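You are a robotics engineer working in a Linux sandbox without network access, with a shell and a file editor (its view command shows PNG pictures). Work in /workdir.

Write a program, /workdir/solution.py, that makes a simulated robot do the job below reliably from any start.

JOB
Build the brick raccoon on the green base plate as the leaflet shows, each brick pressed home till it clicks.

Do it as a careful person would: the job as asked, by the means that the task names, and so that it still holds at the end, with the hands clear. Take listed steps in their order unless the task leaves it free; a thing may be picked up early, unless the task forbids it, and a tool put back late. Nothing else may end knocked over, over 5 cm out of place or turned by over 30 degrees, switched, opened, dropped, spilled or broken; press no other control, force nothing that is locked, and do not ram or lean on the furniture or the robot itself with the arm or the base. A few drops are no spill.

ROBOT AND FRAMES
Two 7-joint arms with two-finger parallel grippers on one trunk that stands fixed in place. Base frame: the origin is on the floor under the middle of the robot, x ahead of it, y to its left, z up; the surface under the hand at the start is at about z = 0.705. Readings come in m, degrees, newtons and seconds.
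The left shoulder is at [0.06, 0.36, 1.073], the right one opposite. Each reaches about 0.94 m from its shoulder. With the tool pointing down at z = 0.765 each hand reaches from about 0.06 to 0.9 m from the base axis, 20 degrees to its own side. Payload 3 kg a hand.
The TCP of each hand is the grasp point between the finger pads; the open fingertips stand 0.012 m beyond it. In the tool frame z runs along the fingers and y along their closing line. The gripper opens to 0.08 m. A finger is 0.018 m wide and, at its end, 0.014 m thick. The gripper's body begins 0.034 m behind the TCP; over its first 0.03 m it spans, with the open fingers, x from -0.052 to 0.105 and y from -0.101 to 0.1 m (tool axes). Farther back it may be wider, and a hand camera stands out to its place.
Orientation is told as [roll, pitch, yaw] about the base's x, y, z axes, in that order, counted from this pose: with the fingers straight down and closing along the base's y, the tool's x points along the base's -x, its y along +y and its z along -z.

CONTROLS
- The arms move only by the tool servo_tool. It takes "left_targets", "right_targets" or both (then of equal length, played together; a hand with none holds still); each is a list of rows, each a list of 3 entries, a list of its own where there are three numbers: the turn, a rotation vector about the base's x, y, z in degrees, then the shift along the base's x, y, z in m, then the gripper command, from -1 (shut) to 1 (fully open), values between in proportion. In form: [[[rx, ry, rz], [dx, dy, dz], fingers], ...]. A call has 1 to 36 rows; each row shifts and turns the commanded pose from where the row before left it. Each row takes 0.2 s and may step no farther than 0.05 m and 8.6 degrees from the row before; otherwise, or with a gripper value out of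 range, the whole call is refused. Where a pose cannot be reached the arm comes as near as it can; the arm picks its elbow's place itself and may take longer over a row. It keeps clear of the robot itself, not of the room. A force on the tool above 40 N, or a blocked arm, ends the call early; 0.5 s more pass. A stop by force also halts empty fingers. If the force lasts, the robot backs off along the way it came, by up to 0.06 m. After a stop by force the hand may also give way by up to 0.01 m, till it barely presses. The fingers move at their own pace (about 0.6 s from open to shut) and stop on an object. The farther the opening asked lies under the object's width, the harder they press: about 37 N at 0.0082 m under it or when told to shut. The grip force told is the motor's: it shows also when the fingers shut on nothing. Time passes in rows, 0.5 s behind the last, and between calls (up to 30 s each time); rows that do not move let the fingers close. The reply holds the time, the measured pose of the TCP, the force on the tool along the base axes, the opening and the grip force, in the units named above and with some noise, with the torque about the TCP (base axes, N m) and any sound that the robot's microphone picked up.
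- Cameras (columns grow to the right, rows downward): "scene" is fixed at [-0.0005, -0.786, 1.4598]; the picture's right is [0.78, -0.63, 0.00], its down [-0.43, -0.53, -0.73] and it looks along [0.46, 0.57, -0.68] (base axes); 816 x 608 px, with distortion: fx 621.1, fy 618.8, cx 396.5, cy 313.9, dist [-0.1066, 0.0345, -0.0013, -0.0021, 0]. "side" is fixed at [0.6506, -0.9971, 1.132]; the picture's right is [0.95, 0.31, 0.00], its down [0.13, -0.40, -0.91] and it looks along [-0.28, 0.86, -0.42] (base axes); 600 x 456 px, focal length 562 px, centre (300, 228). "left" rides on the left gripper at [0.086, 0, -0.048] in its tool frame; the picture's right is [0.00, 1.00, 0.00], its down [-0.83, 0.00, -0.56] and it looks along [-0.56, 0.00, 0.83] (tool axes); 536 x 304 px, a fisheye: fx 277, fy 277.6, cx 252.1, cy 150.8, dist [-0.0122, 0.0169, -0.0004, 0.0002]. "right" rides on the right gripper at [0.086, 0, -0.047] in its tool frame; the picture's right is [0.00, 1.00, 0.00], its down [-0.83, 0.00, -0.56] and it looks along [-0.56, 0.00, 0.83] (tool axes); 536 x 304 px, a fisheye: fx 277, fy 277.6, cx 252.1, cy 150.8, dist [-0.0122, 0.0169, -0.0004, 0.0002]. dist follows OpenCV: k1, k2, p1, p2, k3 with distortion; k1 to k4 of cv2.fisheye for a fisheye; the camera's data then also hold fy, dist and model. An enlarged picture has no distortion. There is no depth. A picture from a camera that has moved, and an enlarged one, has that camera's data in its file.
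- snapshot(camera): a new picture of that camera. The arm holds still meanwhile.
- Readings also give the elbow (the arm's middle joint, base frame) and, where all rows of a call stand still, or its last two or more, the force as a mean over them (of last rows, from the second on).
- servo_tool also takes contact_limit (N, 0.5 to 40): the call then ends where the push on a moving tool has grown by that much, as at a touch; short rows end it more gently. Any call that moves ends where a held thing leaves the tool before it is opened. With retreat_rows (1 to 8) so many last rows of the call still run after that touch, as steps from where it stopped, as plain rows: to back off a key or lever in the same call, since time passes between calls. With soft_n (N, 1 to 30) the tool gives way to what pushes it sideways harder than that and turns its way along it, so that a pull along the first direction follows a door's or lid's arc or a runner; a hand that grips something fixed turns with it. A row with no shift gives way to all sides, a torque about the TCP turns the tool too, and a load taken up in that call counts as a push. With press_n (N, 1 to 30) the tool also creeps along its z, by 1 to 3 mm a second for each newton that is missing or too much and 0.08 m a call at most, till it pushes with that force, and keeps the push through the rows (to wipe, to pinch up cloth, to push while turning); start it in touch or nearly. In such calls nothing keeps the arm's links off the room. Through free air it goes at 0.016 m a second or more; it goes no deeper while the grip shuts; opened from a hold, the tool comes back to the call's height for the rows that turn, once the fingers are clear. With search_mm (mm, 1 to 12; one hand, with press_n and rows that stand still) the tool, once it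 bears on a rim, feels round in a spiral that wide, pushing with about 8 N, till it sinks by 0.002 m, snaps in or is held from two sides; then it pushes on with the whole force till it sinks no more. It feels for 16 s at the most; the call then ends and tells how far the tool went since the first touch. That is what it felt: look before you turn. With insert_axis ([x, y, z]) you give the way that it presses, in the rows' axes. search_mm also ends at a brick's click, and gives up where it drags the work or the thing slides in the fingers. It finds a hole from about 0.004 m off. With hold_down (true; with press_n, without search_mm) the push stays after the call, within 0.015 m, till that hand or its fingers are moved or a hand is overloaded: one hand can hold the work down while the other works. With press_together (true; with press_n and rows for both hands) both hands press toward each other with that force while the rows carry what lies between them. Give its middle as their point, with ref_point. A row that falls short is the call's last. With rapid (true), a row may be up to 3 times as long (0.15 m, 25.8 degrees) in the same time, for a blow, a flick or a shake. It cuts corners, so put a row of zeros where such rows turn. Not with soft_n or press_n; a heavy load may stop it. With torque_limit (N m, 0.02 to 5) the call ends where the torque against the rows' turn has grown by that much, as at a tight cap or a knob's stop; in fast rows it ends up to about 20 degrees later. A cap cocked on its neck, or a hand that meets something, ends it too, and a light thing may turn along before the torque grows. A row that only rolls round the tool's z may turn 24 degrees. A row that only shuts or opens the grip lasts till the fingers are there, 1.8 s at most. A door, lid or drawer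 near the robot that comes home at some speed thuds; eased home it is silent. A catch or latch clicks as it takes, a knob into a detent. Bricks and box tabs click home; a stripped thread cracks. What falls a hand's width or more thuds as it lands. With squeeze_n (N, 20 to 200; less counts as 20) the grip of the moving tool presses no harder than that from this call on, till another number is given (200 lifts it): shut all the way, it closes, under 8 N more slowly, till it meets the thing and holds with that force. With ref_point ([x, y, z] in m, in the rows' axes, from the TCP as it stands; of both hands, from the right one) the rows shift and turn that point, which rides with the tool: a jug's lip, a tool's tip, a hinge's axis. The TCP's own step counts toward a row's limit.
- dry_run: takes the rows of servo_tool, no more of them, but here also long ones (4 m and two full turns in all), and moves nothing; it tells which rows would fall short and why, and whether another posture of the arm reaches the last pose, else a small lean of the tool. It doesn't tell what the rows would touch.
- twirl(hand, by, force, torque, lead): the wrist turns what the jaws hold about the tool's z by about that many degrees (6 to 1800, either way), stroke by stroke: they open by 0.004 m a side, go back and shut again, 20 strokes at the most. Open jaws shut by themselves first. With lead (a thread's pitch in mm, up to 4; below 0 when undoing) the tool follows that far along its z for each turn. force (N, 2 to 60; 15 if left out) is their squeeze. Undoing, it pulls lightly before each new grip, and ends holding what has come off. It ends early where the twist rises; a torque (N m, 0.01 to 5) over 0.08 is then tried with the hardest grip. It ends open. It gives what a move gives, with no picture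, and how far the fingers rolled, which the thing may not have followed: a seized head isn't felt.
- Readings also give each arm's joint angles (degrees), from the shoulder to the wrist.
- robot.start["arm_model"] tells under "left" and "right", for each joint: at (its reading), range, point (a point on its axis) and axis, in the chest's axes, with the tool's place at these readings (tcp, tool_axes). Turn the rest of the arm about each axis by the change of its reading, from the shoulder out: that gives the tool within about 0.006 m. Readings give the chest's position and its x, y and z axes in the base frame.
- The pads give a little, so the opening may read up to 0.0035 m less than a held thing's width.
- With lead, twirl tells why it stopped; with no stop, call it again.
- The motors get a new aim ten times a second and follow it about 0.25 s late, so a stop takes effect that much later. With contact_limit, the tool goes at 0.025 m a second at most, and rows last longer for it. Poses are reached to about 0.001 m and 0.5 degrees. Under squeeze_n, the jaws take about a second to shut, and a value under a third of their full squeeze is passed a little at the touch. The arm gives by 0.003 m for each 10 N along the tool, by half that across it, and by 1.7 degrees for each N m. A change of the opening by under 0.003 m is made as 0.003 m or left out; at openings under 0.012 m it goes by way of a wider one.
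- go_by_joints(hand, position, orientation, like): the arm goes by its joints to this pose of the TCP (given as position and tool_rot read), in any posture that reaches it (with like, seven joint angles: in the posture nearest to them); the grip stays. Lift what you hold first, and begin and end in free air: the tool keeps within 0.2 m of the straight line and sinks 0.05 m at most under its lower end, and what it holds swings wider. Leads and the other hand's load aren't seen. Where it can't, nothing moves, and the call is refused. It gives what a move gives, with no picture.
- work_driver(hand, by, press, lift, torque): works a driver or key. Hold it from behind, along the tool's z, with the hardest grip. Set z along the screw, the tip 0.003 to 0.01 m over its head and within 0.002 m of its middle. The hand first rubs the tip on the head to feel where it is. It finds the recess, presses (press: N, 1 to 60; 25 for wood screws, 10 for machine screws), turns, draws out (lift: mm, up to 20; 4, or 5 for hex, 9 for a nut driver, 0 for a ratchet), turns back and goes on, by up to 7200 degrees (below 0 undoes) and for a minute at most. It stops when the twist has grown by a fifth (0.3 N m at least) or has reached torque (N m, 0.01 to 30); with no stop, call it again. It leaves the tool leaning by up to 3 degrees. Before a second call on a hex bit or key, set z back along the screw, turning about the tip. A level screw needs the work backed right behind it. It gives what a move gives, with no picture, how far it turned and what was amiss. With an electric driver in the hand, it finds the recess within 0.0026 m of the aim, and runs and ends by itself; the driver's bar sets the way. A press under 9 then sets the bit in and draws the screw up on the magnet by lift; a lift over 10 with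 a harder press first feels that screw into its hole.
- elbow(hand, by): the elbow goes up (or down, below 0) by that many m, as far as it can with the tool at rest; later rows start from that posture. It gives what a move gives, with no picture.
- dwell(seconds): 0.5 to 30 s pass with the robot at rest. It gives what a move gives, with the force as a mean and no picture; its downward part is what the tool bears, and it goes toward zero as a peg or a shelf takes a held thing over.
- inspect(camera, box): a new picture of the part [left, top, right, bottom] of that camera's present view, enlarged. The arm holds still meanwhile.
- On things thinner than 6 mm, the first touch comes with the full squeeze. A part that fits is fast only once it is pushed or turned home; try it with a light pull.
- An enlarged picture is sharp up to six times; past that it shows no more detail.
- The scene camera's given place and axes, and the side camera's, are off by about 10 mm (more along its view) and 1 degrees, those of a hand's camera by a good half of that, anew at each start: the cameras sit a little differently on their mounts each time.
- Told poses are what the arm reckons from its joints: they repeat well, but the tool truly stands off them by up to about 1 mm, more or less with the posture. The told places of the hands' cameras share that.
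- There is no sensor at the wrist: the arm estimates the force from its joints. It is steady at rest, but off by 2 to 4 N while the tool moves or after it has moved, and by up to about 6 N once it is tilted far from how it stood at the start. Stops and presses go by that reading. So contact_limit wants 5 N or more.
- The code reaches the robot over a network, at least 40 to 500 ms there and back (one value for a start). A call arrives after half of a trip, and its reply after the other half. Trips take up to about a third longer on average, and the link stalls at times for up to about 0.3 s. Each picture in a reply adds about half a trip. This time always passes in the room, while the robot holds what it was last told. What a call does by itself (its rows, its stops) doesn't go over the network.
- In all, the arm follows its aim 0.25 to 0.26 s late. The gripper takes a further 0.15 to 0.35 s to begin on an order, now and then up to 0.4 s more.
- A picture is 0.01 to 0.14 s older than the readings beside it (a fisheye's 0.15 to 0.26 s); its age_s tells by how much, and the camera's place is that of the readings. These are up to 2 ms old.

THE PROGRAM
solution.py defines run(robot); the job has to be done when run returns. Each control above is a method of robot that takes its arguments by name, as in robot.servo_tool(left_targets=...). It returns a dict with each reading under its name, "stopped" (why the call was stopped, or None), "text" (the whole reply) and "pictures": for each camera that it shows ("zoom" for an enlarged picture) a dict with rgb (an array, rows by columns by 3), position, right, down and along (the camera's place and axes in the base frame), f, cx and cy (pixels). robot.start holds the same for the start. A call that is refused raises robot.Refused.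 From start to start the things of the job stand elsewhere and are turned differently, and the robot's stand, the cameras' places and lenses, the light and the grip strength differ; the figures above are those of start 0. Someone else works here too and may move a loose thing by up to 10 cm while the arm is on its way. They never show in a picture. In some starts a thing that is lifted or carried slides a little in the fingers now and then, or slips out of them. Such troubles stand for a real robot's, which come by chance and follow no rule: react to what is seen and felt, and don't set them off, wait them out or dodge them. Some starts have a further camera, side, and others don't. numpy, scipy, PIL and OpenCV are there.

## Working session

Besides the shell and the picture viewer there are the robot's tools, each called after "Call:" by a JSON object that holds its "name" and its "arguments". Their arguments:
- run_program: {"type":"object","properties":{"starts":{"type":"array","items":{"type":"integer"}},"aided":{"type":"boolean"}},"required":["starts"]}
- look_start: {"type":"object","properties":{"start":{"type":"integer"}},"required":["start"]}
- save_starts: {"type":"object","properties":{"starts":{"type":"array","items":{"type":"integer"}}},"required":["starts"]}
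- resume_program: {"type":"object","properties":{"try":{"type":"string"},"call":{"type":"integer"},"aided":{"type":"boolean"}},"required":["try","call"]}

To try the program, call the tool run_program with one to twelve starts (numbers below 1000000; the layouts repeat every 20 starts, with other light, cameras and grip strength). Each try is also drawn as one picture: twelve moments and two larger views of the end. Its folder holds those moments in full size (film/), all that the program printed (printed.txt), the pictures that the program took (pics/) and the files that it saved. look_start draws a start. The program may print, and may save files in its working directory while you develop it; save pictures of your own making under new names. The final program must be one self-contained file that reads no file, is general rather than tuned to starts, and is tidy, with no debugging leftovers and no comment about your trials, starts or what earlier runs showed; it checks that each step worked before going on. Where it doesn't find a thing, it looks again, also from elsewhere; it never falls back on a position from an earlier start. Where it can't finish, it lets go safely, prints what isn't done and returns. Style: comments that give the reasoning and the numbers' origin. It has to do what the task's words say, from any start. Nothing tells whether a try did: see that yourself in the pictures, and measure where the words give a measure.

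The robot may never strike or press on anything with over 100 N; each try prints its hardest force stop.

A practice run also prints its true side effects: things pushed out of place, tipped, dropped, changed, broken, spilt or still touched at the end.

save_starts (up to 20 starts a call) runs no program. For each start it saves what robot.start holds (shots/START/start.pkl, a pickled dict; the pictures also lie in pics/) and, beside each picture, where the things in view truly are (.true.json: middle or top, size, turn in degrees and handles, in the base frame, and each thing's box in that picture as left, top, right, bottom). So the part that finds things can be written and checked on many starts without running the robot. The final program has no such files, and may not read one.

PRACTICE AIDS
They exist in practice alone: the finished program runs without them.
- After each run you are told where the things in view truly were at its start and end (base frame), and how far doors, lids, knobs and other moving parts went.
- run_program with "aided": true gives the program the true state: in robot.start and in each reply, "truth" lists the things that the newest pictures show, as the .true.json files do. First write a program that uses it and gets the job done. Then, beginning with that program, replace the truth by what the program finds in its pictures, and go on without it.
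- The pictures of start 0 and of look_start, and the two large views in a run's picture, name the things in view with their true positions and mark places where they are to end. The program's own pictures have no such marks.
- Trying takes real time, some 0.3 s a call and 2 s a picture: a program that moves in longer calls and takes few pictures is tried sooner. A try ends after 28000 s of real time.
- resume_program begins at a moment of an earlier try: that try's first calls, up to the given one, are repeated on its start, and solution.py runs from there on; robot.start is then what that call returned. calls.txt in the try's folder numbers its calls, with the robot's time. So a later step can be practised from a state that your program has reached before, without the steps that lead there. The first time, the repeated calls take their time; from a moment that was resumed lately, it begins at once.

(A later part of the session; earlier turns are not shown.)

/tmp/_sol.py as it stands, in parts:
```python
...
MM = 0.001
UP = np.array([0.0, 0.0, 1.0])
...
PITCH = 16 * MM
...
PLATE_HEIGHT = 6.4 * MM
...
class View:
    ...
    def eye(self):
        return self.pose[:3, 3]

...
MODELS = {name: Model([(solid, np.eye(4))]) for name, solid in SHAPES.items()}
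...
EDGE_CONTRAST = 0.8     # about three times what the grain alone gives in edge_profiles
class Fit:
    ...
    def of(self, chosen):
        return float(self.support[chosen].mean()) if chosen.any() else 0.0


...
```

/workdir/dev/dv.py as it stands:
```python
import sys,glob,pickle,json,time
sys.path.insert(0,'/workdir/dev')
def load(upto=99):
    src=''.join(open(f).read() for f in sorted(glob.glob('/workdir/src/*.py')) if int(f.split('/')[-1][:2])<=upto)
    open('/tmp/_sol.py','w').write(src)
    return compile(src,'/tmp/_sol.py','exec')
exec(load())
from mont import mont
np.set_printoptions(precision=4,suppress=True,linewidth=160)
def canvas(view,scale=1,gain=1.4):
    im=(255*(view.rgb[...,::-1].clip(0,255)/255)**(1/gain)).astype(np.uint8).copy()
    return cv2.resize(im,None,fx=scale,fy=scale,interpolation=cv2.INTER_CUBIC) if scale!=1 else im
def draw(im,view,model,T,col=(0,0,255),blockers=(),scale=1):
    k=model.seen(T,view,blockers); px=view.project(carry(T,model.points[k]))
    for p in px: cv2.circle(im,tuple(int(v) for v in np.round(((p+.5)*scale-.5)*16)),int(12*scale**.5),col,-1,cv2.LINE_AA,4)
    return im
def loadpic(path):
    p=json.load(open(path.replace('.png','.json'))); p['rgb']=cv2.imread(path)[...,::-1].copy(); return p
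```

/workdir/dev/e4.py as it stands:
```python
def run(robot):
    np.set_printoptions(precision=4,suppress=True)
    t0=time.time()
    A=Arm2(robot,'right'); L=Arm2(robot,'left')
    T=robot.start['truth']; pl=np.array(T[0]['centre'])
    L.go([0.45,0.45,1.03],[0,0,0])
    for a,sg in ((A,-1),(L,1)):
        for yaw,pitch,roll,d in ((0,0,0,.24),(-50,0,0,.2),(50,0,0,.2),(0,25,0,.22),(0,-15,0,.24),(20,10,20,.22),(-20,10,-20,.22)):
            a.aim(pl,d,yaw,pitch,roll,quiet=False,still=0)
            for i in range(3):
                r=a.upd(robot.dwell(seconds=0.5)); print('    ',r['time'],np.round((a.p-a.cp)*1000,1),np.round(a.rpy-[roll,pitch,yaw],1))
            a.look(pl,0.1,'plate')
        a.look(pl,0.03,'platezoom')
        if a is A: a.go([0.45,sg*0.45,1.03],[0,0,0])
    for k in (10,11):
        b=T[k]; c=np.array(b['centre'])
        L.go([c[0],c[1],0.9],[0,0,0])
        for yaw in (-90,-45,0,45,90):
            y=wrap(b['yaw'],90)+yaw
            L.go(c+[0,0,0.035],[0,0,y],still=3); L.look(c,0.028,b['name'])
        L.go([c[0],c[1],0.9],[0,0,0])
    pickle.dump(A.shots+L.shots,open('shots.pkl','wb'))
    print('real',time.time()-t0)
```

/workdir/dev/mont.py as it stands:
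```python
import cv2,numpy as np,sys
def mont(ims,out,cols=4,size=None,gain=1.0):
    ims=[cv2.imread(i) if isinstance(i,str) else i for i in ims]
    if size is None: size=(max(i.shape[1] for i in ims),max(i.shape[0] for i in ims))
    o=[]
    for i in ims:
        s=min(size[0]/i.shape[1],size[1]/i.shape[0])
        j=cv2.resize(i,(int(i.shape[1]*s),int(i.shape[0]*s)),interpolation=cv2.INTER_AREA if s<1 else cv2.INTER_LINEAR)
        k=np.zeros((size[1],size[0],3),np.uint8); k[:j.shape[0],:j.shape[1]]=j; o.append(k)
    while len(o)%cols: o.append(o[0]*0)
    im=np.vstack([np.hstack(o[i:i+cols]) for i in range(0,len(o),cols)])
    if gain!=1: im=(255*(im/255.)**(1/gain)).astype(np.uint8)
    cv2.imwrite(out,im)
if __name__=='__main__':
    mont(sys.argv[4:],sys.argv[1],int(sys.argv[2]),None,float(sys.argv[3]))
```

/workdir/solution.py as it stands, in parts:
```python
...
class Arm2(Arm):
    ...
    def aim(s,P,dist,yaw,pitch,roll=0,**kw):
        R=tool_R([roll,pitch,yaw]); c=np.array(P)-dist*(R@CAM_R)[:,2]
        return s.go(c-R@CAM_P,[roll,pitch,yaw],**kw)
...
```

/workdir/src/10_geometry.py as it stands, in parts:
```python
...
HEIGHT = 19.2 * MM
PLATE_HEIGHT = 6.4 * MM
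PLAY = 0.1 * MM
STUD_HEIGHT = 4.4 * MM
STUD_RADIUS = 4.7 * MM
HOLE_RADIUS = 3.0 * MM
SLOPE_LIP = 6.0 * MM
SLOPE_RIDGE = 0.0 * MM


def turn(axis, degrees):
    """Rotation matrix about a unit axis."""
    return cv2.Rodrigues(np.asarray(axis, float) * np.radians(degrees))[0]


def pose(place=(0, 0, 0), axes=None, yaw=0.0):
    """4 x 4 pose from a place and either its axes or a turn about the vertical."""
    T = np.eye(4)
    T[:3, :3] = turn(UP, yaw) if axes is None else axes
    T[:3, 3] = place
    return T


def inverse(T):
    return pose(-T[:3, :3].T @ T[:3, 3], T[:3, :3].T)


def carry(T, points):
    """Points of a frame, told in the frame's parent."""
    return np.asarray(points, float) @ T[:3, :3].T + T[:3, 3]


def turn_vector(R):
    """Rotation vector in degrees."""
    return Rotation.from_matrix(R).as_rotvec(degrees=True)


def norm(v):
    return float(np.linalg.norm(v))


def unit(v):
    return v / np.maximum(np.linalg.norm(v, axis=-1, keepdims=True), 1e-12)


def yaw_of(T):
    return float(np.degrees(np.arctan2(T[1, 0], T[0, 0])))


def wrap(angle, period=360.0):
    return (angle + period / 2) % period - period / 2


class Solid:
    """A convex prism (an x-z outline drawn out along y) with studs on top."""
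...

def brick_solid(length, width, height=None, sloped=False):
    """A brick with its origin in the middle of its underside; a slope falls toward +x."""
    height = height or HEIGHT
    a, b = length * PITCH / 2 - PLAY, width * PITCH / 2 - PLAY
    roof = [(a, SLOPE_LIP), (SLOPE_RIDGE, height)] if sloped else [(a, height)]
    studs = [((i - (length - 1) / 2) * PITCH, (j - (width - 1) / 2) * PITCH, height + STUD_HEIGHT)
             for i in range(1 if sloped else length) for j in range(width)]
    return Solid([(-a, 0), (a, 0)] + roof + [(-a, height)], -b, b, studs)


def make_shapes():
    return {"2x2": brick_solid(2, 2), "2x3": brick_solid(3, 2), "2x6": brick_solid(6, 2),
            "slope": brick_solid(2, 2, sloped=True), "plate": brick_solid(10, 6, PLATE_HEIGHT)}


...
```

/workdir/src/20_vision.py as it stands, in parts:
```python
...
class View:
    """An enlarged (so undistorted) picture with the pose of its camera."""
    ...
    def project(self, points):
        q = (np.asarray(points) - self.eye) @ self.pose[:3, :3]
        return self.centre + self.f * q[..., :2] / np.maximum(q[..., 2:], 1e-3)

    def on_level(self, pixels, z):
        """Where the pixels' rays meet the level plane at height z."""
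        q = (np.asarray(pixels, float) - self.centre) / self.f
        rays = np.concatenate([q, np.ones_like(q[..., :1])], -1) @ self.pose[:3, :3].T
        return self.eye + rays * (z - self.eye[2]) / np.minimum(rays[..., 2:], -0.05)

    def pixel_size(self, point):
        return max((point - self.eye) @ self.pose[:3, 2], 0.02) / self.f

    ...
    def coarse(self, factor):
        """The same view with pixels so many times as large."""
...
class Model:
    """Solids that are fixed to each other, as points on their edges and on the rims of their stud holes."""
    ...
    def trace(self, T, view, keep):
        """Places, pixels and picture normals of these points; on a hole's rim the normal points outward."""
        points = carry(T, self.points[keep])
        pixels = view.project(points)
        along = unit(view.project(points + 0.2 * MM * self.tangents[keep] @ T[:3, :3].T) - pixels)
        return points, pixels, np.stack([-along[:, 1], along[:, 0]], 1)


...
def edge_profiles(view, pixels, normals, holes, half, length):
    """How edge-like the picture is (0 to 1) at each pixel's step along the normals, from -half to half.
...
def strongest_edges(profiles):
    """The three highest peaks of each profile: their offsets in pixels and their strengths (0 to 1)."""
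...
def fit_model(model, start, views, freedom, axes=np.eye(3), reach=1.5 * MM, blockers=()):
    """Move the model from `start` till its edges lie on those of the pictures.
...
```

View /workdir/view/m.png

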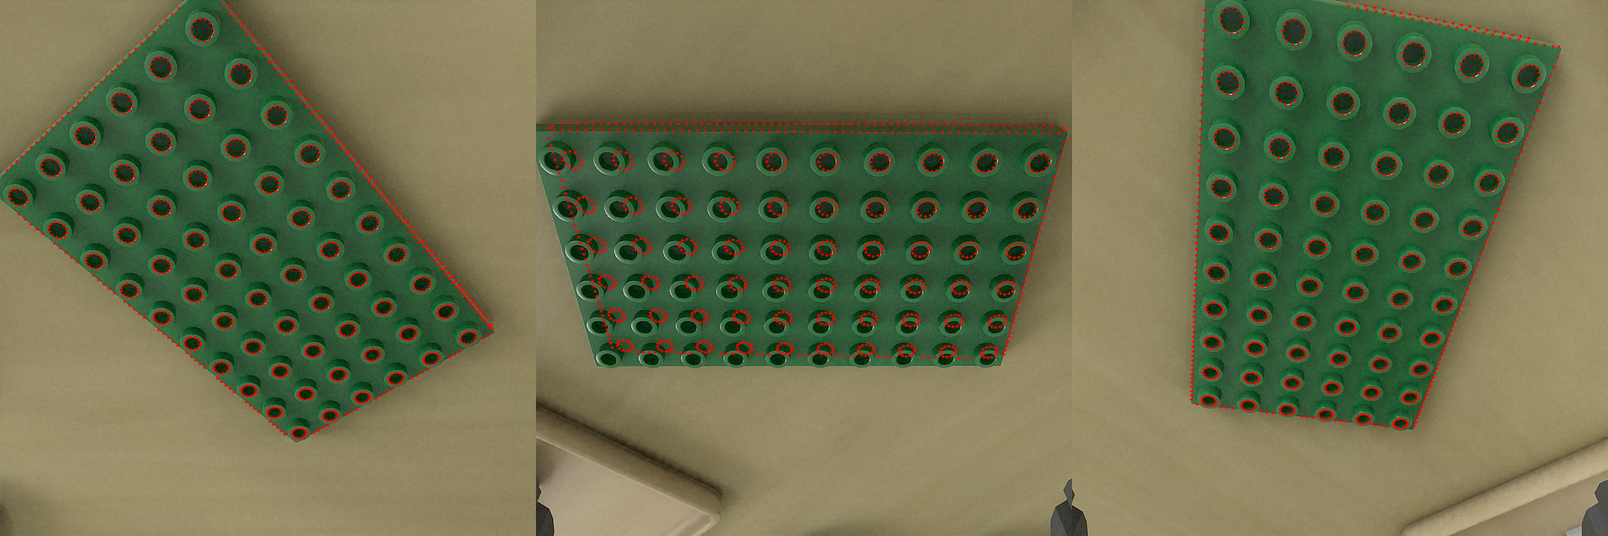

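```bash
cd /workdir; cat > src/22_search.py <<'EOF'


class EdgeMaps:
    """A view at a coarse scale, as maps of edge strength (0 to 1) by direction, for trying many poses."""

    BINS = 16

    def __init__(self, view, point, size=0.7 * MM):
        self.view = view.coarse(size / view.pixel_size(point))
        image = cv2.GaussianBlur(self.view.rgb, (0, 0), 0.7)
        gain = 1 / np.sqrt(image.mean(2, keepdims=True) + 8)
        gx, gy = (cv2.Sobel(image, cv2.CV_32F, a, 1 - a) * gain / 3 for a in (1, 0))
        lines, rims = [], []
        for a in np.arange(self.BINS) * 2 * np.pi / self.BINS:
            across, along = gx * np.cos(a) + gy * np.sin(a), gy * np.cos(a) - gx * np.sin(a)
            stray = np.sqrt((along ** 2).mean(2))
            lines.append(np.sqrt((across ** 2).mean(2)) - stray)
            rims.append(across.mean(2) - stray)
        maps = np.array(lines + rims, np.float32).clip(0) ** 2
        maps = maps / (maps + EDGE_CONTRAST ** 2)
        self.maps = np.array([0.5 * (m + cv2.dilate(m, np.ones((3, 3)))) for m in maps])
        self.maps[:, [0, -1], :] = self.maps[:, :, [0, -1]] = 0.3

    def rate(self, model, T, shifts, blockers=()):
        """Mean edge strength on the model at pose T moved by each of the shifts."""
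        view, side = self.view, self.maps.shape[1]
        keep = model.seen(T, view, blockers)
        if len(keep) < 12:
            return np.zeros(len(shifts))
        keep = keep[::1 + len(keep) // 300]
        points, _, normals = model.trace(T, view, keep)
        bins = np.round(np.arctan2(normals[:, 1], normals[:, 0]) * self.BINS / (2 * np.pi)).astype(int) % self.BINS
        bins += self.BINS * (model.stud[keep] >= 0)
        R = view.pose[:3, :3]
        q = ((points - view.eye) @ R).T.astype(np.float32)[:, None, :] + (shifts @ R).T.astype(np.float32)[:, :, None]
        u, v = ((q[k] / q[2] * view.f + view.centre[k] + 0.5).astype(np.int32).clip(0, side - 1) for k in (0, 1))
        return self.maps.ravel()[(bins * side + v) * side + u].mean(1)

    def best(self, model, starts, shifts, count=1, blockers=()):
        """The best shift of each start; of those, the `count` best as (rating, pose)."""
        found = []
        for T in starts:
            ratings = self.rate(model, T, shifts, blockers)
            found.append((float(ratings.max()), pose(shifts[ratings.argmax()]) @ T))
        return sorted(found, key=lambda item: -item[0])[:count]


def lattice(x, y, z=0.0, step=1.5 * MM):
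    """Shifts on a grid that reaches so far each way along the three axes."""
    ticks = [np.arange(-round(r / step), round(r / step) + 1) * step for r in (x, y, z)]
    return np.array(list(itertools.product(*ticks)))


def spun(T, degrees, axis=UP, about=None):
    """The pose T turned about an axis through its origin or through the given point."""
    about = T[:3, 3] if about is None else about
    R = turn(axis, degrees)
    return pose(about - R @ about, R) @ T


def green_patches(view):
    """Outlines of the patches in the plate's green, largest first; gaps up to 20 mm are bridged."""
    r, g, b = cv2.GaussianBlur(view.rgb, (0, 0), 1.5).transpose(2, 0, 1) + 4
    mask = ((g > 1.35 * r) & (g > 1.2 * b)).astype(np.uint8)
    mask = cv2.morphologyEx(mask, cv2.MORPH_OPEN, np.ones((3, 3)))
    outlines = cv2.findContours(mask, cv2.RETR_EXTERNAL, cv2.CHAIN_APPROX_NONE)[0]
    return [o[:, 0].astype(float) for o in sorted(outlines, key=cv2.contourArea, reverse=True) if len(o) > 60]


def box_round(points):
    """Middle, length, width and heading of the smallest level rectangle round the points."""
    (x, y), (a, b), angle = cv2.minAreaRect((points[:, :2] / MM).astype(np.float32))
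    return np.array([x, y]) * MM, max(a, b) * MM, min(a, b) * MM, angle + (90 if b > a else 0)


def find_bare_plate(view, table):
    """The empty plate in one view, whose camera may still be off by 15 mm; None if it isn't there."""
    model = MODELS["plate"]
    for outline in green_patches(view)[:3]:
        middle, length, width, heading = box_round(view.on_level(outline, table + PLATE_HEIGHT))
        scale = 16 * PITCH / (length + width - 3 * MM)     # the studs and the rim widen the patch a little
        if not (0.8 < scale < 1.25 and 1.3 < length / width < 2.0):
            continue
        top = view.eye + scale * (np.append(middle, table + PLATE_HEIGHT) - view.eye)
        start = pose(top - PLATE_HEIGHT * UP, yaw=heading)
        starts = [spun(start, a) for a in (-3, -1.5, 0, 1.5, 3)]
        sight = unit(top - view.eye)
        shifts = np.vstack([lattice(6 * MM, 6 * MM) + sight * d * MM for d in (-9, -6, -3, 0, 3, 6, 9)])
        start = EdgeMaps(view, top).best(model, starts, shifts)[0][1]
        fit = fit_model(model, start, [view], [0.01, 0.01, 0.01, 1.5, 1.5, 3], reach=2 * MM)
        if fit.quality > 0.5:
            return fit
    return None


def solve_mount(views, plates):
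    """The camera's true seat on the hand: the one with which all views put the plate in one place.

    Returns the correction of the told camera pose, the plate's pose and the remaining miss.
    """
    marks = np.array([(x, y, PLATE_HEIGHT) for x in (-0.04, 0.04) for y in (-0.04, 0.04)])
    plates = [T if T[:3, 0] @ plates[0][:3, 0] > 0 else T @ pose(yaw=180) for T in plates]
    seen = [carry(inverse(view.pose) @ T, marks) for view, T in zip(views, plates)]

    def unpack(x):
        return pose(x[:3], cv2.Rodrigues(x[3:6])[0]), pose(x[6:9], yaw=np.degrees(x[9]))

    def misses(x):
        correction, plate = unpack(x)
        gaps = [carry(view.told @ correction, points) - carry(plate, marks) for view, points in zip(views, seen)]
        return np.concatenate([np.ravel(gaps) / (0.3 * MM), x[:3] / (8 * MM), x[3:6] / np.radians(1)])

    first = np.concatenate([np.zeros(6), plates[0][:3, 3], [np.radians(yaw_of(plates[0]))]])
    result = least_squares(misses, first, loss="soft_l1", x_scale=1e-3)
    return (*unpack(result.x), float(np.sqrt(np.mean(result.fun[:-6] ** 2))) * 0.3 * MM)
EOF
cat > dev/t1.py <<'EOF'
from dv import *
S=pickle.load(open('/workdir/runs/008_start3/shots.pkl','rb'))
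C={}
for h in ('right','left'):
    vs=[];ps=[]
    for s in S:
        if s['tag']!='plate' or s['hand']!=h: continue
        v=View(s); t=time.time()
        f=find_bare_plate(v,0.705)
        print(h,f.pose[:3,3],round(yaw_of(f.pose),2),round(f.quality,2),round(f.of(f.stud<0),2),len(f.support),round((time.time()-t),2))
        vs.append(v);ps.append(f.pose); s['T']=f.pose
    c,p,m=solve_mount(vs,ps); C[h]=c
    print(c[:3,3]*1000,turn_vector(c[:3,:3]),p[:3,3],yaw_of(p),m*1000)
    for v,T in zip(vs,ps):
        W=v.told@c@inverse(v.pose)@T; print('   ',(W[:3,3]-p[:3,3])*1000,np.degrees(W[:2,2]),round(wrap(yaw_of(W)-yaw_of(p),180),2))
    for idx in ([0,1,2],[0,1,2,3],[0,1,2,4],[1,2,3,4],[0,5,6],[3,4,5,6]):
        c,p,m=solve_mount([vs[i] for i in idx],[ps[i] for i in idx])
        print(idx,c[:3,3]*1000,turn_vector(c[:3,:3]),p[:3,3],m*1000)
pickle.dump((S,C),open('/tmp/S.pkl','wb'))
EOF
cd dev; python3 t1.py
```

```text
right [ 0.6825 -0.0178  0.7144] 39.8 0.82 0.83 939 0.38
right [ 0.6843 -0.0102  0.7152] 39.81 0.81 0.78 948 0.3
right [ 0.6864 -0.0228  0.7147] 39.73 0.83 0.91 905 0.31
right [ 0.687  -0.0182  0.7171] 39.94 0.86 0.92 905 0.32
right [ 0.6799 -0.0186  0.7116] 39.68 0.78 0.73 960 0.31
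right [ 0.6859 -0.0233  0.714 ] 39.8 0.83 0.86 913 0.31
right [ 0.6845 -0.0128  0.7162] 39.9 0.81 0.72 949 0.32
[-0.8785  1.0971 13.0788] [-0.0494  0.751  -0.3172] [ 0.6908 -0.0156  0.7046] 40.44796878961413 0.18396720530961952
    [ 0.1582 -0.1013 -0.3433] [-0.1149  0.0114] 0.04
    [0.0797 0.0149 0.4635] [0.0158 0.0555] 0.04
    [-0.1173  0.1263  0.0062] [ 0.0331 -0.09  ] -0.03
    [ 0.0181 -0.0398  0.0831] [ 0.0069 -0.2939] -0.03
    [ 0.0163 -0.2414 -0.0657] [-0.0259  0.1232] 0.02
    [-0.0661  0.0721 -0.2555] [-0.0853 -0.1611] -0.05
    [-0.0704  0.2101  0.1778] [ 0.0577 -0.1044] 0.03
[0, 1, 2] [-1.6517  6.7627  4.5474] [-0.049   0.9429 -0.6287] [ 0.6908 -0.0156  0.7149] 0.20068429835459392
[0, 1, 2, 3] [-0.936   1.1399 12.9249] [-0.0414  0.7469 -0.4614] [ 0.6908 -0.0156  0.7048] 0.19133795156999256
[0, 1, 2, 4] [-1.7614  0.906  13.1482] [-0.0728  0.9927 -0.5018] [ 0.6908 -0.0156  0.7045] 0.185639177128356
[1, 2, 3, 4] [-1.0211  1.0079 13.083 ] [-0.0716  0.7743 -0.3412] [ 0.6908 -0.0157  0.7047] 0.15999439515622466
[0, 5, 6] [-0.5173  2.6528 12.8751] [ 0.023   0.7243 -0.3129] [ 0.6918 -0.0152  0.7053] 0.13614056643620429
[3, 4, 5, 6] [ 0.2579  1.4728 13.1975] [-0.0137  0.5528 -0.0842] [ 0.691  -0.0151  0.7046] 0.12165501082481783
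left [ 0.6849 -0.0077  0.7136] 40.8 0.78 0.76 930 0.34
left [ 0.6926 -0.0052  0.714 ] 40.8 0.81 0.87 931 0.31
left [ 0.6814 -0.0154  0.7138] 40.73 0.8 0.83 924 0.32
left [ 0.6867 -0.009   0.7157] 40.84 0.85 0.93 900 0.32
left [ 0.681  -0.0088  0.7104] 40.68 0.76 0.73 971 0.31
left [ 0.6838 -0.0141  0.7153] 40.67 0.8 0.84 922 0.32
left [ 0.6868 -0.0041  0.7109] 40.89 0.81 0.87 928 0.35
[-6.8839  1.3237 11.1187] [ 0.2728 -0.1174  0.791 ] [ 0.6914 -0.015   0.7048] 40.06878263432015 0.1373295691937348
    [ 0.0739 -0.0178 -0.1862] [-0.0709  0.0298] 0.01
    [0.0013 0.0593 0.303 ] [ 0.0664 -0.0788] 0.02
    [-0.1465  0.0309  0.075 ] [-0.0156  0.0101] -0.06
    [-0.141  -0.1885  0.0467] [ 0.0545 -0.0883] -0.01
    [0.0534 0.051  0.1062] [-0.0252  0.0318] 0.03
    [ 0.2692 -0.0443 -0.1576] [0.0403 0.0343] -0.01
    [-0.072   0.0917 -0.146 ] [-0.0141 -0.0168] 0.01
[0, 1, 2] [-7.5046  6.0533  3.9709] [0.2366 0.041  0.5529] [ 0.6913 -0.015   0.7135] 0.1261479602060952
[0, 1, 2, 3] [-7.0864  1.4281 10.8064] [ 0.2374 -0.073   0.6807] [ 0.6913 -0.0151  0.7052] 0.12656390183579627
[0, 1, 2, 4] [-7.2758  1.3999 10.9001] [ 0.2556 -0.0283  0.693 ] [ 0.6913 -0.015   0.7051] 0.1111310932841963
[1, 2, 3, 4] [-6.8822  1.402  10.8828] [ 0.2489 -0.1358  0.7891] [ 0.6913 -0.0151  0.7052] 0.09532492550551244
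[0, 5, 6] [-6.8021  1.4836 11.265 ] [ 0.2838 -0.0723  0.7355] [ 0.6916 -0.0148  0.7046] 0.06815794243625253
[3, 4, 5, 6] [-6.2932  1.4231 11.1321] [ 0.2883 -0.2069  0.8681] [ 0.6914 -0.0148  0.7048] 0.1211457546259323
```

```bash
cd /workdir; cat > dev/t2.py <<'EOF'
from dv import *
import dv
S,C=pickle.load(open('/tmp/S.pkl','rb'))
items=[]
for s in S:
    v=View(s,C[s['hand']])
    if s['tag'].startswith('plate'):
        if s['tag']=='platezoom' or len([i for i in items if i[0]=='plate'])<5:
            items.append(['plate',v,pose((0.6912,-0.0152,0.7047),yaw=40.2)])
    elif 'slope' in s['tag']:
        M=EdgeMaps(v,np.array([0.654,0.504,0.715]))
        r=M.best(MODELS['slope'],[pose((0.654,0.504,0.7047),yaw=-163+90*k) for k in range(4)],lattice(3*MM,3*MM,step=MM),4)
        print([(round(a,2),round(yaw_of(T))) for a,T in r])
        items.append(['slope',v,r[0][1]])
    else: items.append(['2x2',v,pose((0.527,0.064,0.7047),yaw=20)])
names=['HEIGHT','PLATE_HEIGHT','PLAY','STUD_HEIGHT','HOLE_RADIUS','SLOPE_LIP','SLOPE_RIDGE']
def shapes_with(d):
    for k,x in zip(names,d): setattr(dv,k,x)
    return dv.make_shapes()
d=np.array([getattr(dv,k) for k in names])
class M2(Model): pass
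for it in range(5):
    sh=shapes_with(d); mods={k:Model([(s,np.eye(4))],spacing=1.57*MM,rim_points=24) for k,s in sh.items()}
    dm=[]
    for i in range(len(d)):
        e=d.copy(); e[i]+=1e-7; dm.append({k:Model([(s,np.eye(4))],spacing=1.57*MM,rim_points=24).points for k,s in shapes_with(e).items()})
    shapes_with(d)
    A=[];b=[]
    for n,item in enumerate(items):
        k,v,T=item; m=mods[k]
        f=fit_model(m,T,[v],[.003,.003,.003,.3,.3,3],reach=1.5*MM); item[2]=T=f.pose
        keep=m.seen(T,v); P,px,nr=m.trace(T,v,keep); size=v.pixel_size(T[:3,3])
        w=(0.6 if it<2 else 0.25)*MM
        off,st=strongest_edges(edge_profiles(v,px,nr,m.stud[keep]>=0,int(1.2*MM/size)+3,max(4,1.5*MM/size)))
        pull=st*np.exp(-.5*(off*size/w)**2); j=pull.argmax(1); o=off[np.arange(len(j)),j]*size; wt=np.sqrt(pull.max(1))*(0.2*MM/max(size,.1*MM))*(0.4 if k=='plate' else 1)
        J=np.zeros((len(keep),len(d)+6*len(items)))
        for i in range(len(d)): J[:,i]=((v.project(carry(T,dm[i][k][keep]))-px)*nr).sum(1)/1e-7*size
        for a in range(3):
            e=np.eye(3)[a]
            J[:,len(d)+6*n+a]=((v.project(P+1e-6*e)-px)*nr).sum(1)/1e-6*size
            J[:,len(d)+6*n+3+a]=((v.project(P+1e-6*np.cross(e,P-T[:3,3]))-px)*nr).sum(1)/1e-6*size
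        A.append(J*wt[:,None]); b.append(o*wt)
        for a in (3,4):
            r=np.zeros((1,J.shape[1])); r[0,len(d)+6*n+a]=0.1; A.append(r); b.append([0.1*(T[1,2] if a==3 else -T[0,2])])
        if it==4: print(k,T[:3,3],np.degrees(T[:2,2]),round(yaw_of(T),2),round(f.quality,2),round(f.of(f.stud>=0),2))
    x=np.linalg.lstsq(np.vstack(A),np.concatenate(b),rcond=None)[0]; d=d+x[:len(d)]
    print(dict(zip(names,np.round(d*1000,2).tolist())))
ims=[draw(canvas(v),v,mods[k],T) for k,v,T in items]
mont([ims[i] for i in (5,6,7,9,11,12)],'/workdir/view/m.png',3)
EOF
cd dev; python3 t2.py
```

```text
[(0.91, -163), (0.52, -73), (0.48, 107), (0.43, 17)]
[(0.88, -163), (0.47, 107), (0.43, -73), (0.35, 17)]
[(0.89, -163), (0.49, -73), (0.46, 107), (0.4, 17)]
[(0.83, -163), (0.46, 107), (0.43, -73), (0.29, 17)]
[(0.82, -163), (0.57, 107), (0.47, -73), (0.3, 17)]
{'HEIGHT': 19.04, 'PLATE_HEIGHT': 6.31, 'PLAY': 0.2, 'STUD_HEIGHT': 4.29, 'HOLE_RADIUS': 2.88, 'SLOPE_LIP': 6.95, 'SLOPE_RIDGE': -0.09}
{'HEIGHT': 19.01, 'PLATE_HEIGHT': 6.29, 'PLAY': 0.23, 'STUD_HEIGHT': 4.24, 'HOLE_RADIUS': 2.84, 'SLOPE_LIP': 6.99, 'SLOPE_RIDGE': -0.08}
{'HEIGHT': 19.01, 'PLATE_HEIGHT': 6.1, 'PLAY': 0.21, 'STUD_HEIGHT': 4.26, 'HOLE_RADIUS': 2.84, 'SLOPE_LIP': 6.98, 'SLOPE_RIDGE': -0.05}
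{'HEIGHT': 19.01, 'PLATE_HEIGHT': 6.06, 'PLAY': 0.21, 'STUD_HEIGHT': 4.26, 'HOLE_RADIUS': 2.84, 'SLOPE_LIP': 6.97, 'SLOPE_RIDGE': -0.03}
plate [ 0.6906 -0.0157  0.7052] [0.0204 0.0323] 40.45 0.92 0.95
plate [ 0.6908 -0.0154  0.7057] [0.0126 0.1263] 40.46 0.91 0.96
plate [ 0.6906 -0.0156  0.7054] [ 0.0575 -0.0417] 40.42 0.94 0.94
plate [ 0.6908 -0.0156  0.7054] [ 0.0118 -0.2055] 40.41 0.96 0.97
plate [ 0.6903 -0.0158  0.7054] [0.0705 0.1467] 40.41 0.88 0.92
plate [ 0.6905 -0.0152  0.7057] [ 0.1187 -0.004 ] 40.42 0.96 0.96
plate [ 0.691  -0.0149  0.7054] [0.1025 0.0892] 40.0 0.97 0.97
slope [0.655  0.5031 0.7056] [-0.1745  0.1035] -163.23 0.86 0.95
slope [0.6546 0.5036 0.7055] [ 0.1578 -0.0579] -162.93 0.78 0.95
slope [0.6539 0.5034 0.706 ] [0.1106 0.2315] -163.26 0.78 0.94
slope [0.6543 0.5035 0.7056] [ 0.095  -0.0615] -162.95 0.75 0.94
slope [0.6546 0.503  0.7061] [-0.0349  0.0733] -162.92 0.8 0.95
2x2 [0.5272 0.0638 0.706 ] [0.0344 0.1654] 19.75 0.94 0.97
2x2 [0.5271 0.0642 0.7057] [-0.0279  0.065 ] 19.92 0.91 0.95
2x2 [0.5263 0.0639 0.7062] [0.1205 0.149 ] 19.76 0.91 0.95
2x2 [0.5263 0.0641 0.706 ] [-0.0073 -0.0995] 19.62 0.91 0.94
2x2 [0.5268 0.0638 0.7063] [-0.0099 -0.1789] 19.71 0.93 0.95
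{'HEIGHT': 19.0, 'PLATE_HEIGHT': 6.05, 'PLAY': 0.21, 'STUD_HEIGHT': 4.27, 'HOLE_RADIUS': 2.84, 'SLOPE_LIP': 6.98, 'SLOPE_RIDGE': -0.02}
```

View /workdir/view/m.png

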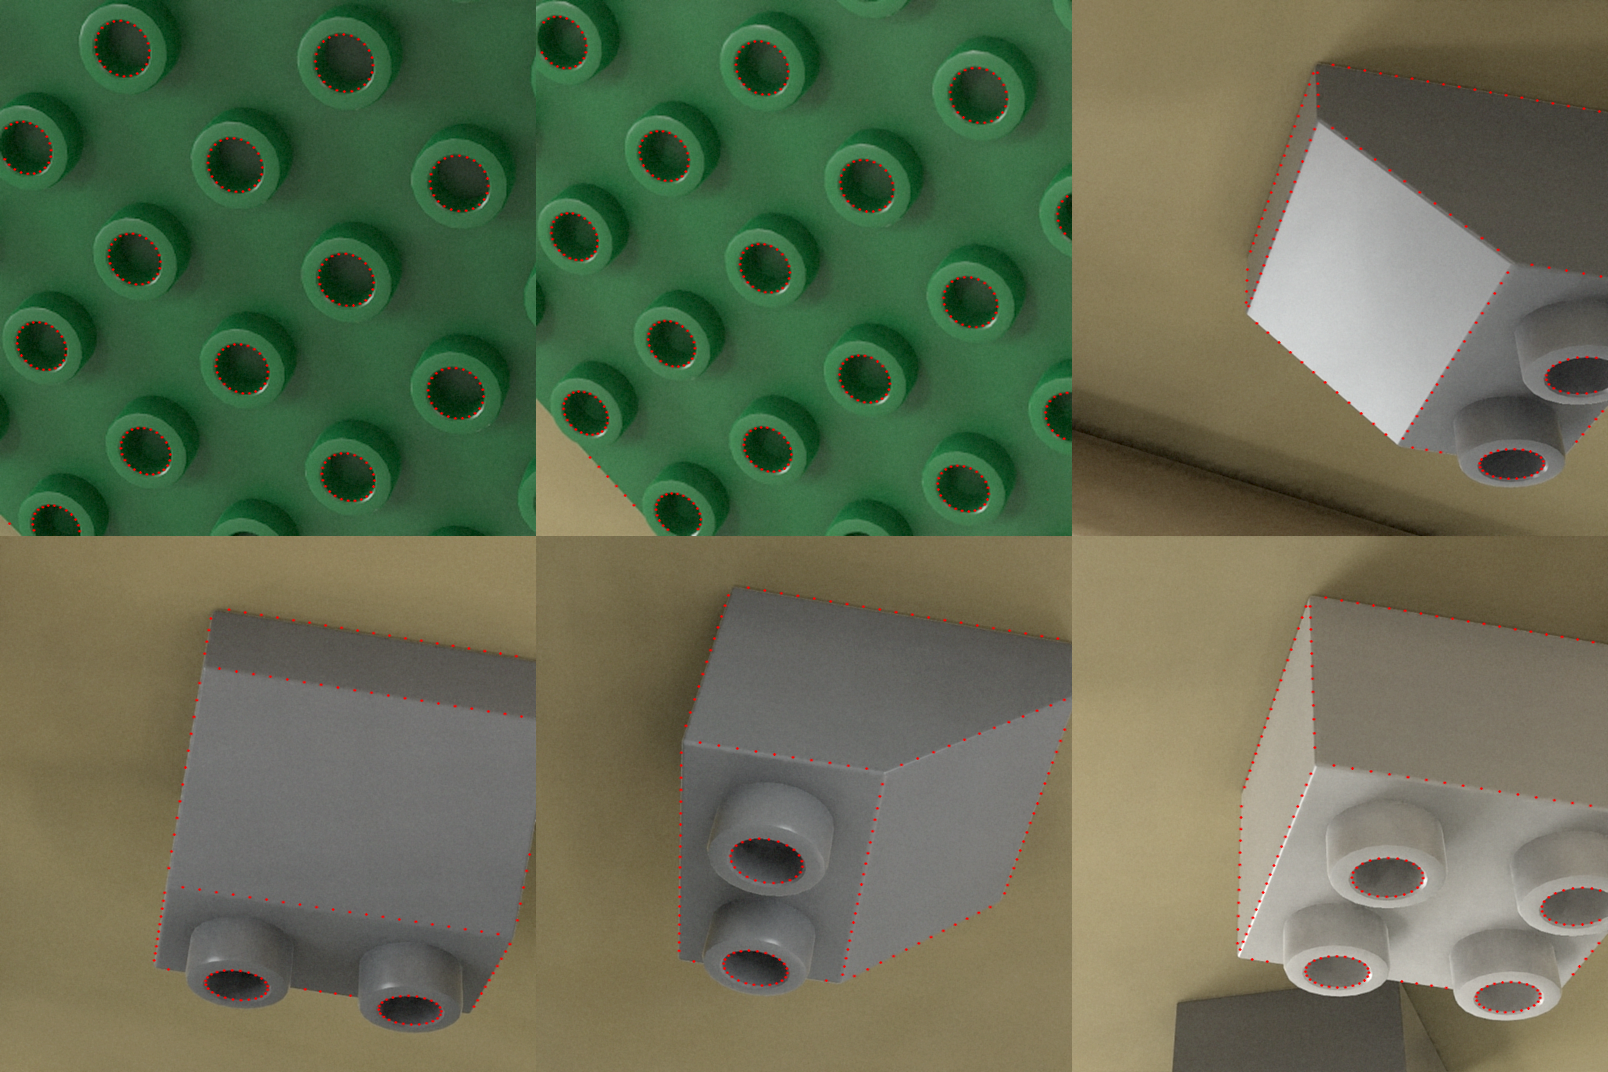

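```bash
cd /workdir; python3 - <<'EOF'
import re
p='src/10_geometry.py'; s=open(p).read()
s=s.replace('''PLAY = 0.1 * MM
STUD_HEIGHT = 4.4 * MM
STUD_RADIUS = 4.7 * MM
HOLE_RADIUS = 3.0 * MM
SLOPE_LIP = 6.0 * MM
SLOPE_RIDGE = 0.0 * MM
''','''STUD_HEIGHT = 4.2 * MM
STUD_RADIUS = 4.6 * MM
HOLE_RADIUS = 2.85 * MM
SLOPE_LIP = 7.1 * MM
PLAY = 0.1 * MM         # each wall stands so far inside its grid line
BEVEL = 0.1 * MM        # and the edges that show lie this much further in
''')
a=s.index('def brick_solid'); 
s=s[:a]+'''def brick_solid(length, width, height=HEIGHT, sloped=False):
    """A brick with its origin in the middle of its underside; a slope falls toward +x."""
    a, b = (n * PITCH / 2 - PLAY - BEVEL for n in (length, width))
    roof = [(a, SLOPE_LIP), (0, height - BEVEL)] if sloped else [(a, height - BEVEL)]
    studs = [((i - (length - 1) / 2) * PITCH, (j - (width - 1) / 2) * PITCH, height + STUD_HEIGHT)
             for i in range(1 if sloped else length) for j in range(width)]
    return Solid([(-a, BEVEL), (a, BEVEL)] + roof + [(-a, height - BEVEL)], -b, b, studs)


SHAPES = {"2x2": brick_solid(2, 2), "2x3": brick_solid(3, 2), "2x6": brick_solid(6, 2),
          "slope": brick_solid(2, 2, sloped=True), "plate": brick_solid(10, 6, PLATE_HEIGHT)}
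'''
open(p,'w').write(s)
EOF
cat > src/40_arm.py <<'EOF'


FINGERS_DOWN = np.diag([-1.0, 1.0, -1.0])
WIDEST = 0.08
SHUT = 0.0


def tool_pose(place, yaw=0.0, pitch=0.0, roll=0.0):
    """A pose of the TCP; the angles count from fingers down, as in the readings."""
    return pose(place, Rotation.from_euler("xyz", [roll, pitch, yaw], degrees=True).as_matrix() @ FINGERS_DOWN)


def heading_of(tool):
    """Yaw of a tool pose, taken from its closing line, which stays level when the hand pitches."""
    return float(np.degrees(np.arctan2(-tool[0, 1], tool[1, 1])))


class Arm:
    """One arm with its gripper and camera. The rows of servo_tool build on the commanded pose, kept in `aim`."""

    def __init__(self, robot, side):
        self.robot, self.side, self.reply = robot, side, robot.start
        self.sign = 1 if side == "left" else -1
        self.lens = robot.start["pictures"][side]
        self.correction = np.eye(4)
        self.opening = WIDEST
        self.aim = self.tool
        joints = robot.start["arm_model"][side]
        points = np.array(joints["point"])
        self.shoulder = np.array(robot.start["chest position"]) + points[0]
        self.stretch = norm(points[3] - points[1]) + norm(points[4] - points[3])
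        to_wrist = points[4] - joints["tcp"]
        self.wrist_behind = -float(to_wrist @ joints["tool_axes"][2])
        self.wrist_aside = float(np.sqrt(to_wrist @ to_wrist - self.wrist_behind ** 2))

    @property
    def tool(self):
        roll, pitch, yaw = self.reply[self.side + "_tool_rot"]
        return tool_pose(self.reply[self.side + "_position"], yaw, pitch, roll)

    @property
    def width(self):
        return self.reply[self.side + "_grip_width"]

    @property
    def force(self):
        return np.array(self.reply[self.side + "_ft_force"])

    def slack(self, tool):
        """By how much the wrist stays within the stretched arm's length at this pose."""
        apart = tool[:3, 3] - self.wrist_behind * tool[:3, 2] - self.shoulder
        along = apart @ tool[:3, 2]
        return self.stretch - np.hypot(along, norm(apart - along * tool[:3, 2]) - self.wrist_aside)

    def bearing(self, place):
        return float(np.degrees(np.arctan2(*(place - self.shoulder)[1::-1])))

    def twist(self, tool):
        """The last joint's angle at this pose, counted from the middle of its range (-209 to 119 degrees)."""
        return wrap(heading_of(tool) - self.bearing(tool[:3, 3]) + 45 * self.sign)

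    def reaches(self, tool):
        """The last joint has 164 degrees each way, of which 20 are left for the elbow's swing."""
        return self.slack(tool) > 12 * MM and abs(self.twist(tool)) < 144

    def drawn_in(self, tool):
        """The pose, moved toward the shoulder as far as it takes to be reached at ease."""
        inward = unit((self.shoulder - tool[:3, 3]) * [1, 1, 0])
        for _ in range(60):
            if self.slack(tool) > 25 * MM:
                break
            tool = pose(inward * 0.01) @ tool
        return tool

    def between(self, start, end, pace):
        """Poses along a straight way, turning the way round that keeps the last joint within its range."""
        yaw = heading_of(start)
        sweep = self.twist(end) - self.twist(start) + wrap(self.bearing(end[:3, 3]) - self.bearing(start[:3, 3]))
        lean = turn_vector(turn(UP, -yaw - sweep) @ end[:3, :3] @ start[:3, :3].T @ turn(UP, yaw))
        shift = end[:3, 3] - start[:3, 3]
        count = int(max(1, np.ceil(norm(shift) / pace), np.ceil((abs(sweep) + norm(lean)) / 8.0)))
        return [pose(start[:3, 3] + share * shift,
                     turn(UP, yaw + share * sweep) @ turn(lean, share) @ turn(UP, -yaw) @ start[:3, :3])
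                for share in np.arange(1, count + 1) / count]

    def follow(self, poses, **options):
        """Play the poses as rows; False if the arm was stopped or fell short."""
        for first in range(0, len(poses), 36):
            rows = []
            for T in poses[first:first + 36]:
                rows.append([turn_vector(T[:3, :3] @ self.aim[:3, :3].T).round(5).tolist(),
                             (T[:3, 3] - self.aim[:3, 3]).round(7).tolist(), 2 * self.opening / WIDEST - 1])
                self.aim = T
            self.reply = self.robot.servo_tool(**{self.side + "_targets": rows}, **options)
            if self.reply["stopped"] or "commanded pose is now" in self.reply["text"]:
                self.aim = self.tool
                return False
        return True

    def go(self, *targets, opening=None, pace=0.04, rest=0, **options):
        """Straight ways through the targets, at `pace` m a row, with `rest` still rows to settle."""
        self.opening = self.opening if opening is None else opening
        poses = [self.aim]
        for target in targets:
            poses += self.between(poses[-1], target, pace)
        return self.follow(poses[1:] + poses[-1:] * rest, **options)

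    def look(self, point, radius):
        """An enlarged picture with the point in its middle and `radius` round it."""
        sight = carry(inverse(self.tool @ CAMERA_MOUNT @ self.correction), point)
        depth = max(sight[2], 0.02)
        reply = self.robot.inspect(camera=self.side, box=zoom_box(self.lens, sight[:2] / depth, radius / depth))
        return View(reply["pictures"]["zoom"], self.correction)


def zoom_box(lens, middle, half):
    """The fisheye box whose enlargement is the square round `middle` (both as tangents of the view angle).

    The enlargement is the smallest undistorted square about the box, so a flat box sets it by its width.
    """
    rows, columns = lens["rgb"].shape[:2]
    matrix = np.array([[lens["f"], 0, lens["cx"]], [0, lens["fy"], lens["cy"]], [0, 0, 1]])

    def misses(box):
        grid = np.array([[(x, box[2] + y) for x in np.linspace(box[0], box[1], 5) for y in (-8, 8)]])
        flat = cv2.fisheye.undistortPoints(grid, matrix, np.asarray(lens["dist"], float))[0]
        low, high = flat.min(0), flat.max(0)
        return [low[0] - middle[0] + half, high[0] - middle[0] - half, (low[1] + high[1]) / 2 - middle[1]]

    left, right, row = least_squares(misses, [columns * 0.4, columns * 0.6, rows / 2], diff_step=1e-3,
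                                     bounds=([0, 40, 8], [columns - 40, columns, rows - 8])).x
    return [int(min(left, right - 30)), int(row - 8), int(np.ceil(right)), int(row + 8)]
EOF
cat > dev/e5.py <<'EOF'

import pickle,time
def run(robot):
    np.set_printoptions(precision=4,suppress=True)
    L,R=Arm(robot,'left'),Arm(robot,'right')
    park=lambda a: tool_pose((0.42,a.sign*0.5,1.05))
    def go(a,*T,**k):
        ok=a.go(*T,**k)
        e=norm(a.tool[:3,3]-T[-1][:3,3])
        if not ok or e>0.002: print('short',a.side,T[-1][:3,3],e,a.slack(T[-1]),[l for l in a.reply['text'].split('\n') if not l.startswith(('left_','right_','chest','time'))])
    go(R,park(R))
    go(L,tool_pose((0.5,0.1,1.03),0,5),rest=1)
    v=L.look(np.array([0.62,0.0,0.705]),0.27)
    plate=find_bare_plate(v,0.705).pose
    out={'survey':[],'cal':{}}
    for a in (L,R):
        P=plate[:3,3]; views=[];fits=[]
        b=a.bearing(P)*0.5
        for yaw,pitch,roll in ((0,0,20),(-45,12,0),(0,0,-20),(45,-12,0)):
            T=tool_pose((0,0,0),b+yaw,pitch,roll); cam=T@CAMERA_MOUNT
            T=a.drawn_in(pose(P-0.23*cam[:3,2]-cam[:3,3])@T)
            go(a,T,rest=2)
            v=a.look(P,0.115); f=find_bare_plate(v,0.705)
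            if f: views.append(v); fits.append(f.pose)
            else: print('no plate')
        a.correction,plate,m=solve_mount(views,fits)
        print(a.side,(a.correction[:3,3]*1000).round(1),plate[:3,3],round(yaw_of(plate),1),round(m*1000,2))
        out['cal'][a.side]=(a.correction,plate)
        P=plate[:3,3]
        for dy in (0.09,0.3,0.51):
            Q=P+[-0.045,a.sign*dy,0]
            go(a,a.drawn_in(tool_pose((Q[0]+0.01,Q[1],1.01),0,15)),rest=2)
            v=a.look(Q,0.22); v.rgb=v.rgb.astype(np.uint8); out['survey'].append(v.__dict__)
            if dy<0.1:
                v=a.look(P+[0.2,a.sign*0.1,0],0.33); v.rgb=v.rgb.astype(np.uint8); out['far_'+a.side]=v.__dict__
        if a is L: go(a,park(a))
    pickle.dump(out,open('survey.pkl','wb'))
EOF
cat src/*.py dev/e5.py > solution.py
```

```text
(no output)
```

Call:
{"name": "run_program", "arguments": {"starts": [16,0], "aided": true}}

```text
start 16: the program ran to its end; ended at 55 s after 34 calls; force stops 0; side effects: none; picture: runs/009_start16/film.png
truly, at the start (base frame, m): green base plate middle [0.724, 0.123, 0.71], turned 53.0 degrees; black two-by-three brick middle [0.74, -0.153, 0.722], turned -91.0 degrees; black two-by-three brick middle [0.563, -0.006, 0.717], turned -19.0 degrees; grey two-by-two brick middle [0.694, 0.358, 0.722], turned -79.0 degrees; grey two-by-six brick middle [0.567, 0.099, 0.717], turned 141.0 degrees; black two-by-two brick middle [0.722, 0.498, 0.722], turned 115.0 degrees; grey two-by-two brick middle [0.711, 0.589, 0.717], turned -165.0 degrees; white two-by-two brick middle [0.684, -0.381, 0.717], turned -179.0 degrees; grey two-by-two brick middle [0.672, -0.081, 0.722], turned -87.0 degrees; grey two-by-two brick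 middle [0.607, -0.079, 0.722], turned 98.0 degrees; grey two-by-two sloped brick middle [0.627, 0.587, 0.717], turned -12.0 degrees; white two-by-two brick middle [0.641, 0.306, 0.722], turned 9.0 degrees; grey two-by-two sloped brick middle [0.763, -0.23, 0.722], turned -176.0 degrees; black two-by-two sloped brick middle [0.683, -0.228, 0.722], turned -124.0 degrees; white two-by-six brick middle [0.741, 0.341, 0.722], turned -89.0 degrees; black two-by-two brick middle [0.596, -0.426, 0.717], turned 22.0 degrees
truly, at the end (base frame, m): green base plate middle [0.724, 0.123, 0.71], turned 53.0 degrees; black two-by-three brick middle [0.74, -0.153, 0.722], turned -91.0 degrees; black two-by-three brick middle [0.563, -0.006, 0.717], turned -19.0 degrees; grey two-by-two brick middle [0.694, 0.358, 0.722], turned -79.0 degrees; grey two-by-six brick middle [0.567, 0.099, 0.717], turned 141.0 degrees; black two-by-two brick middle [0.722, 0.498, 0.722], turned 115.0 degrees; grey two-by-two brick middle [0.711, 0.589, 0.717], turned -165.0 degrees; white two-by-two brick middle [0.684, -0.381, 0.717], turned -179.0 degrees; grey two-by-two brick middle [0.672, -0.081, 0.722], turned -87.0 degrees; grey two-by-two brick middle [0.607, -0.079, 0.722], turned 98.0 degrees; grey two-by-two sloped brick middle [0.627, 0.587, 0.717], turned -12.0 degrees; white two-by-two brick middle [0.641, 0.306, 0.722], turned 9.0 degrees; grey two-by-two sloped brick middle [0.763, -0.23, 0.722], turned -176.0 degrees; black two-by-two sloped brick middle [0.683, -0.228, 0.722], turned -124.0 degrees; white two-by-six brick middle [0.741, 0.341, 0.722], turned -89.0 degrees; black two-by-two brick middle [0.596, -0.426, 0.717], turned 22.0 degrees
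left [ 3.   0.4 -2.4] [0.7246 0.1242 0.7046] 52.6 0.07
right [-0.4 -1.7  7.2] [0.724  0.1227 0.7054] 52.2 0.1

start 0: the program ran to its end; ended at 55 s after 34 calls; force stops 0; side effects: none; picture: runs/009_start0/film.png
truly, at the start (base frame, m): green base plate middle [0.493, -0.032, 0.71], turned -173.0 degrees; black two-by-three brick middle [0.528, -0.317, 0.722], turned -102.0 degrees; black two-by-three brick middle [0.343, -0.54, 0.717], turned -131.0 degrees; grey two-by-two brick middle [0.479, 0.221, 0.722], turned 87.0 degrees; grey two-by-six brick middle [0.344, -0.103, 0.717], turned -93.0 degrees; black two-by-two brick middle [0.401, 0.326, 0.722], turned 68.0 degrees; grey two-by-two brick middle [0.538, 0.461, 0.717], turned 53.0 degrees; white two-by-two brick middle [0.534, -0.559, 0.717], turned 149.0 degrees; grey two-by-two brick middle [0.528, -0.422, 0.722], turned -105.0 degrees; grey two-by-two brick middle [0.414, -0.14, 0.717], turned 142.0 degrees; grey two-by-two sloped brick middle [0.457, 0.409, 0.717], turned -2.0 degrees; white two-by-two brick middle [0.439, 0.476, 0.717], turned -57.0 degrees; grey two-by-two sloped brick middle [0.466, -0.433, 0.722], turned -163.0 degrees; black two-by-two sloped brick middle [0.444, -0.351, 0.722], turned 61.0 degrees; white two-by-six brick middle [0.542, 0.191, 0.722], turned -89.0 degrees; black two-by-two brick middle [0.542, -0.374, 0.722], turned 90.0 degrees
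truly, at the end (base frame, m): green base plate middle [0.493, -0.032, 0.71], turned -173.0 degrees; black two-by-three brick middle [0.528, -0.317, 0.722], turned -102.0 degrees; black two-by-three brick middle [0.343, -0.54, 0.717], turned -131.0 degrees; grey two-by-two brick middle [0.479, 0.221, 0.722], turned 87.0 degrees; grey two-by-six brick middle [0.344, -0.103, 0.717], turned -93.0 degrees; black two-by-two brick middle [0.401, 0.326, 0.722], turned 68.0 degrees; grey two-by-two brick middle [0.538, 0.461, 0.717], turned 53.0 degrees; white two-by-two brick middle [0.534, -0.559, 0.717], turned 149.0 degrees; grey two-by-two brick middle [0.528, -0.422, 0.722], turned -105.0 degrees; grey two-by-two brick middle [0.414, -0.14, 0.717], turned 142.0 degrees; grey two-by-two sloped brick middle [0.457, 0.409, 0.717], turned -2.0 degrees; white two-by-two brick middle [0.439, 0.476, 0.717], turned -57.0 degrees; grey two-by-two sloped brick middle [0.466, -0.433, 0.722], turned -163.0 degrees; black two-by-two sloped brick middle [0.444, -0.351, 0.722], turned 61.0 degrees; white two-by-six brick middle [0.542, 0.191, 0.722], turned -89.0 degrees; black two-by-two brick middle [0.542, -0.374, 0.722], turned 90.0 degrees
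left [ 3.2  1.8 -3. ] [ 0.4921 -0.0321  0.7048] 6.3 0.2
right [ 1.9 -3.9 -8.7] [ 0.4928 -0.0321  0.7046] 6.3 0.1
```

```bash
cd /workdir; ls runs; d=$(ls -d runs/*start16 | tail -1); python3 dev/mont.py view/m.png 5 1.2 $(ls $d/pics/*zoom.png); python3 -c "
import cv2; i=cv2.imread('view/m.png'); cv2.imwrite('view/m.png',cv2.resize(i,None,fx=.6,fy=.6,interpolation=cv2.INTER_AREA))"
```

```text
002_start0
003_start0
004_start0
005_start0
006_start0
007_start3
008_start3
009_start0
009_start16
```

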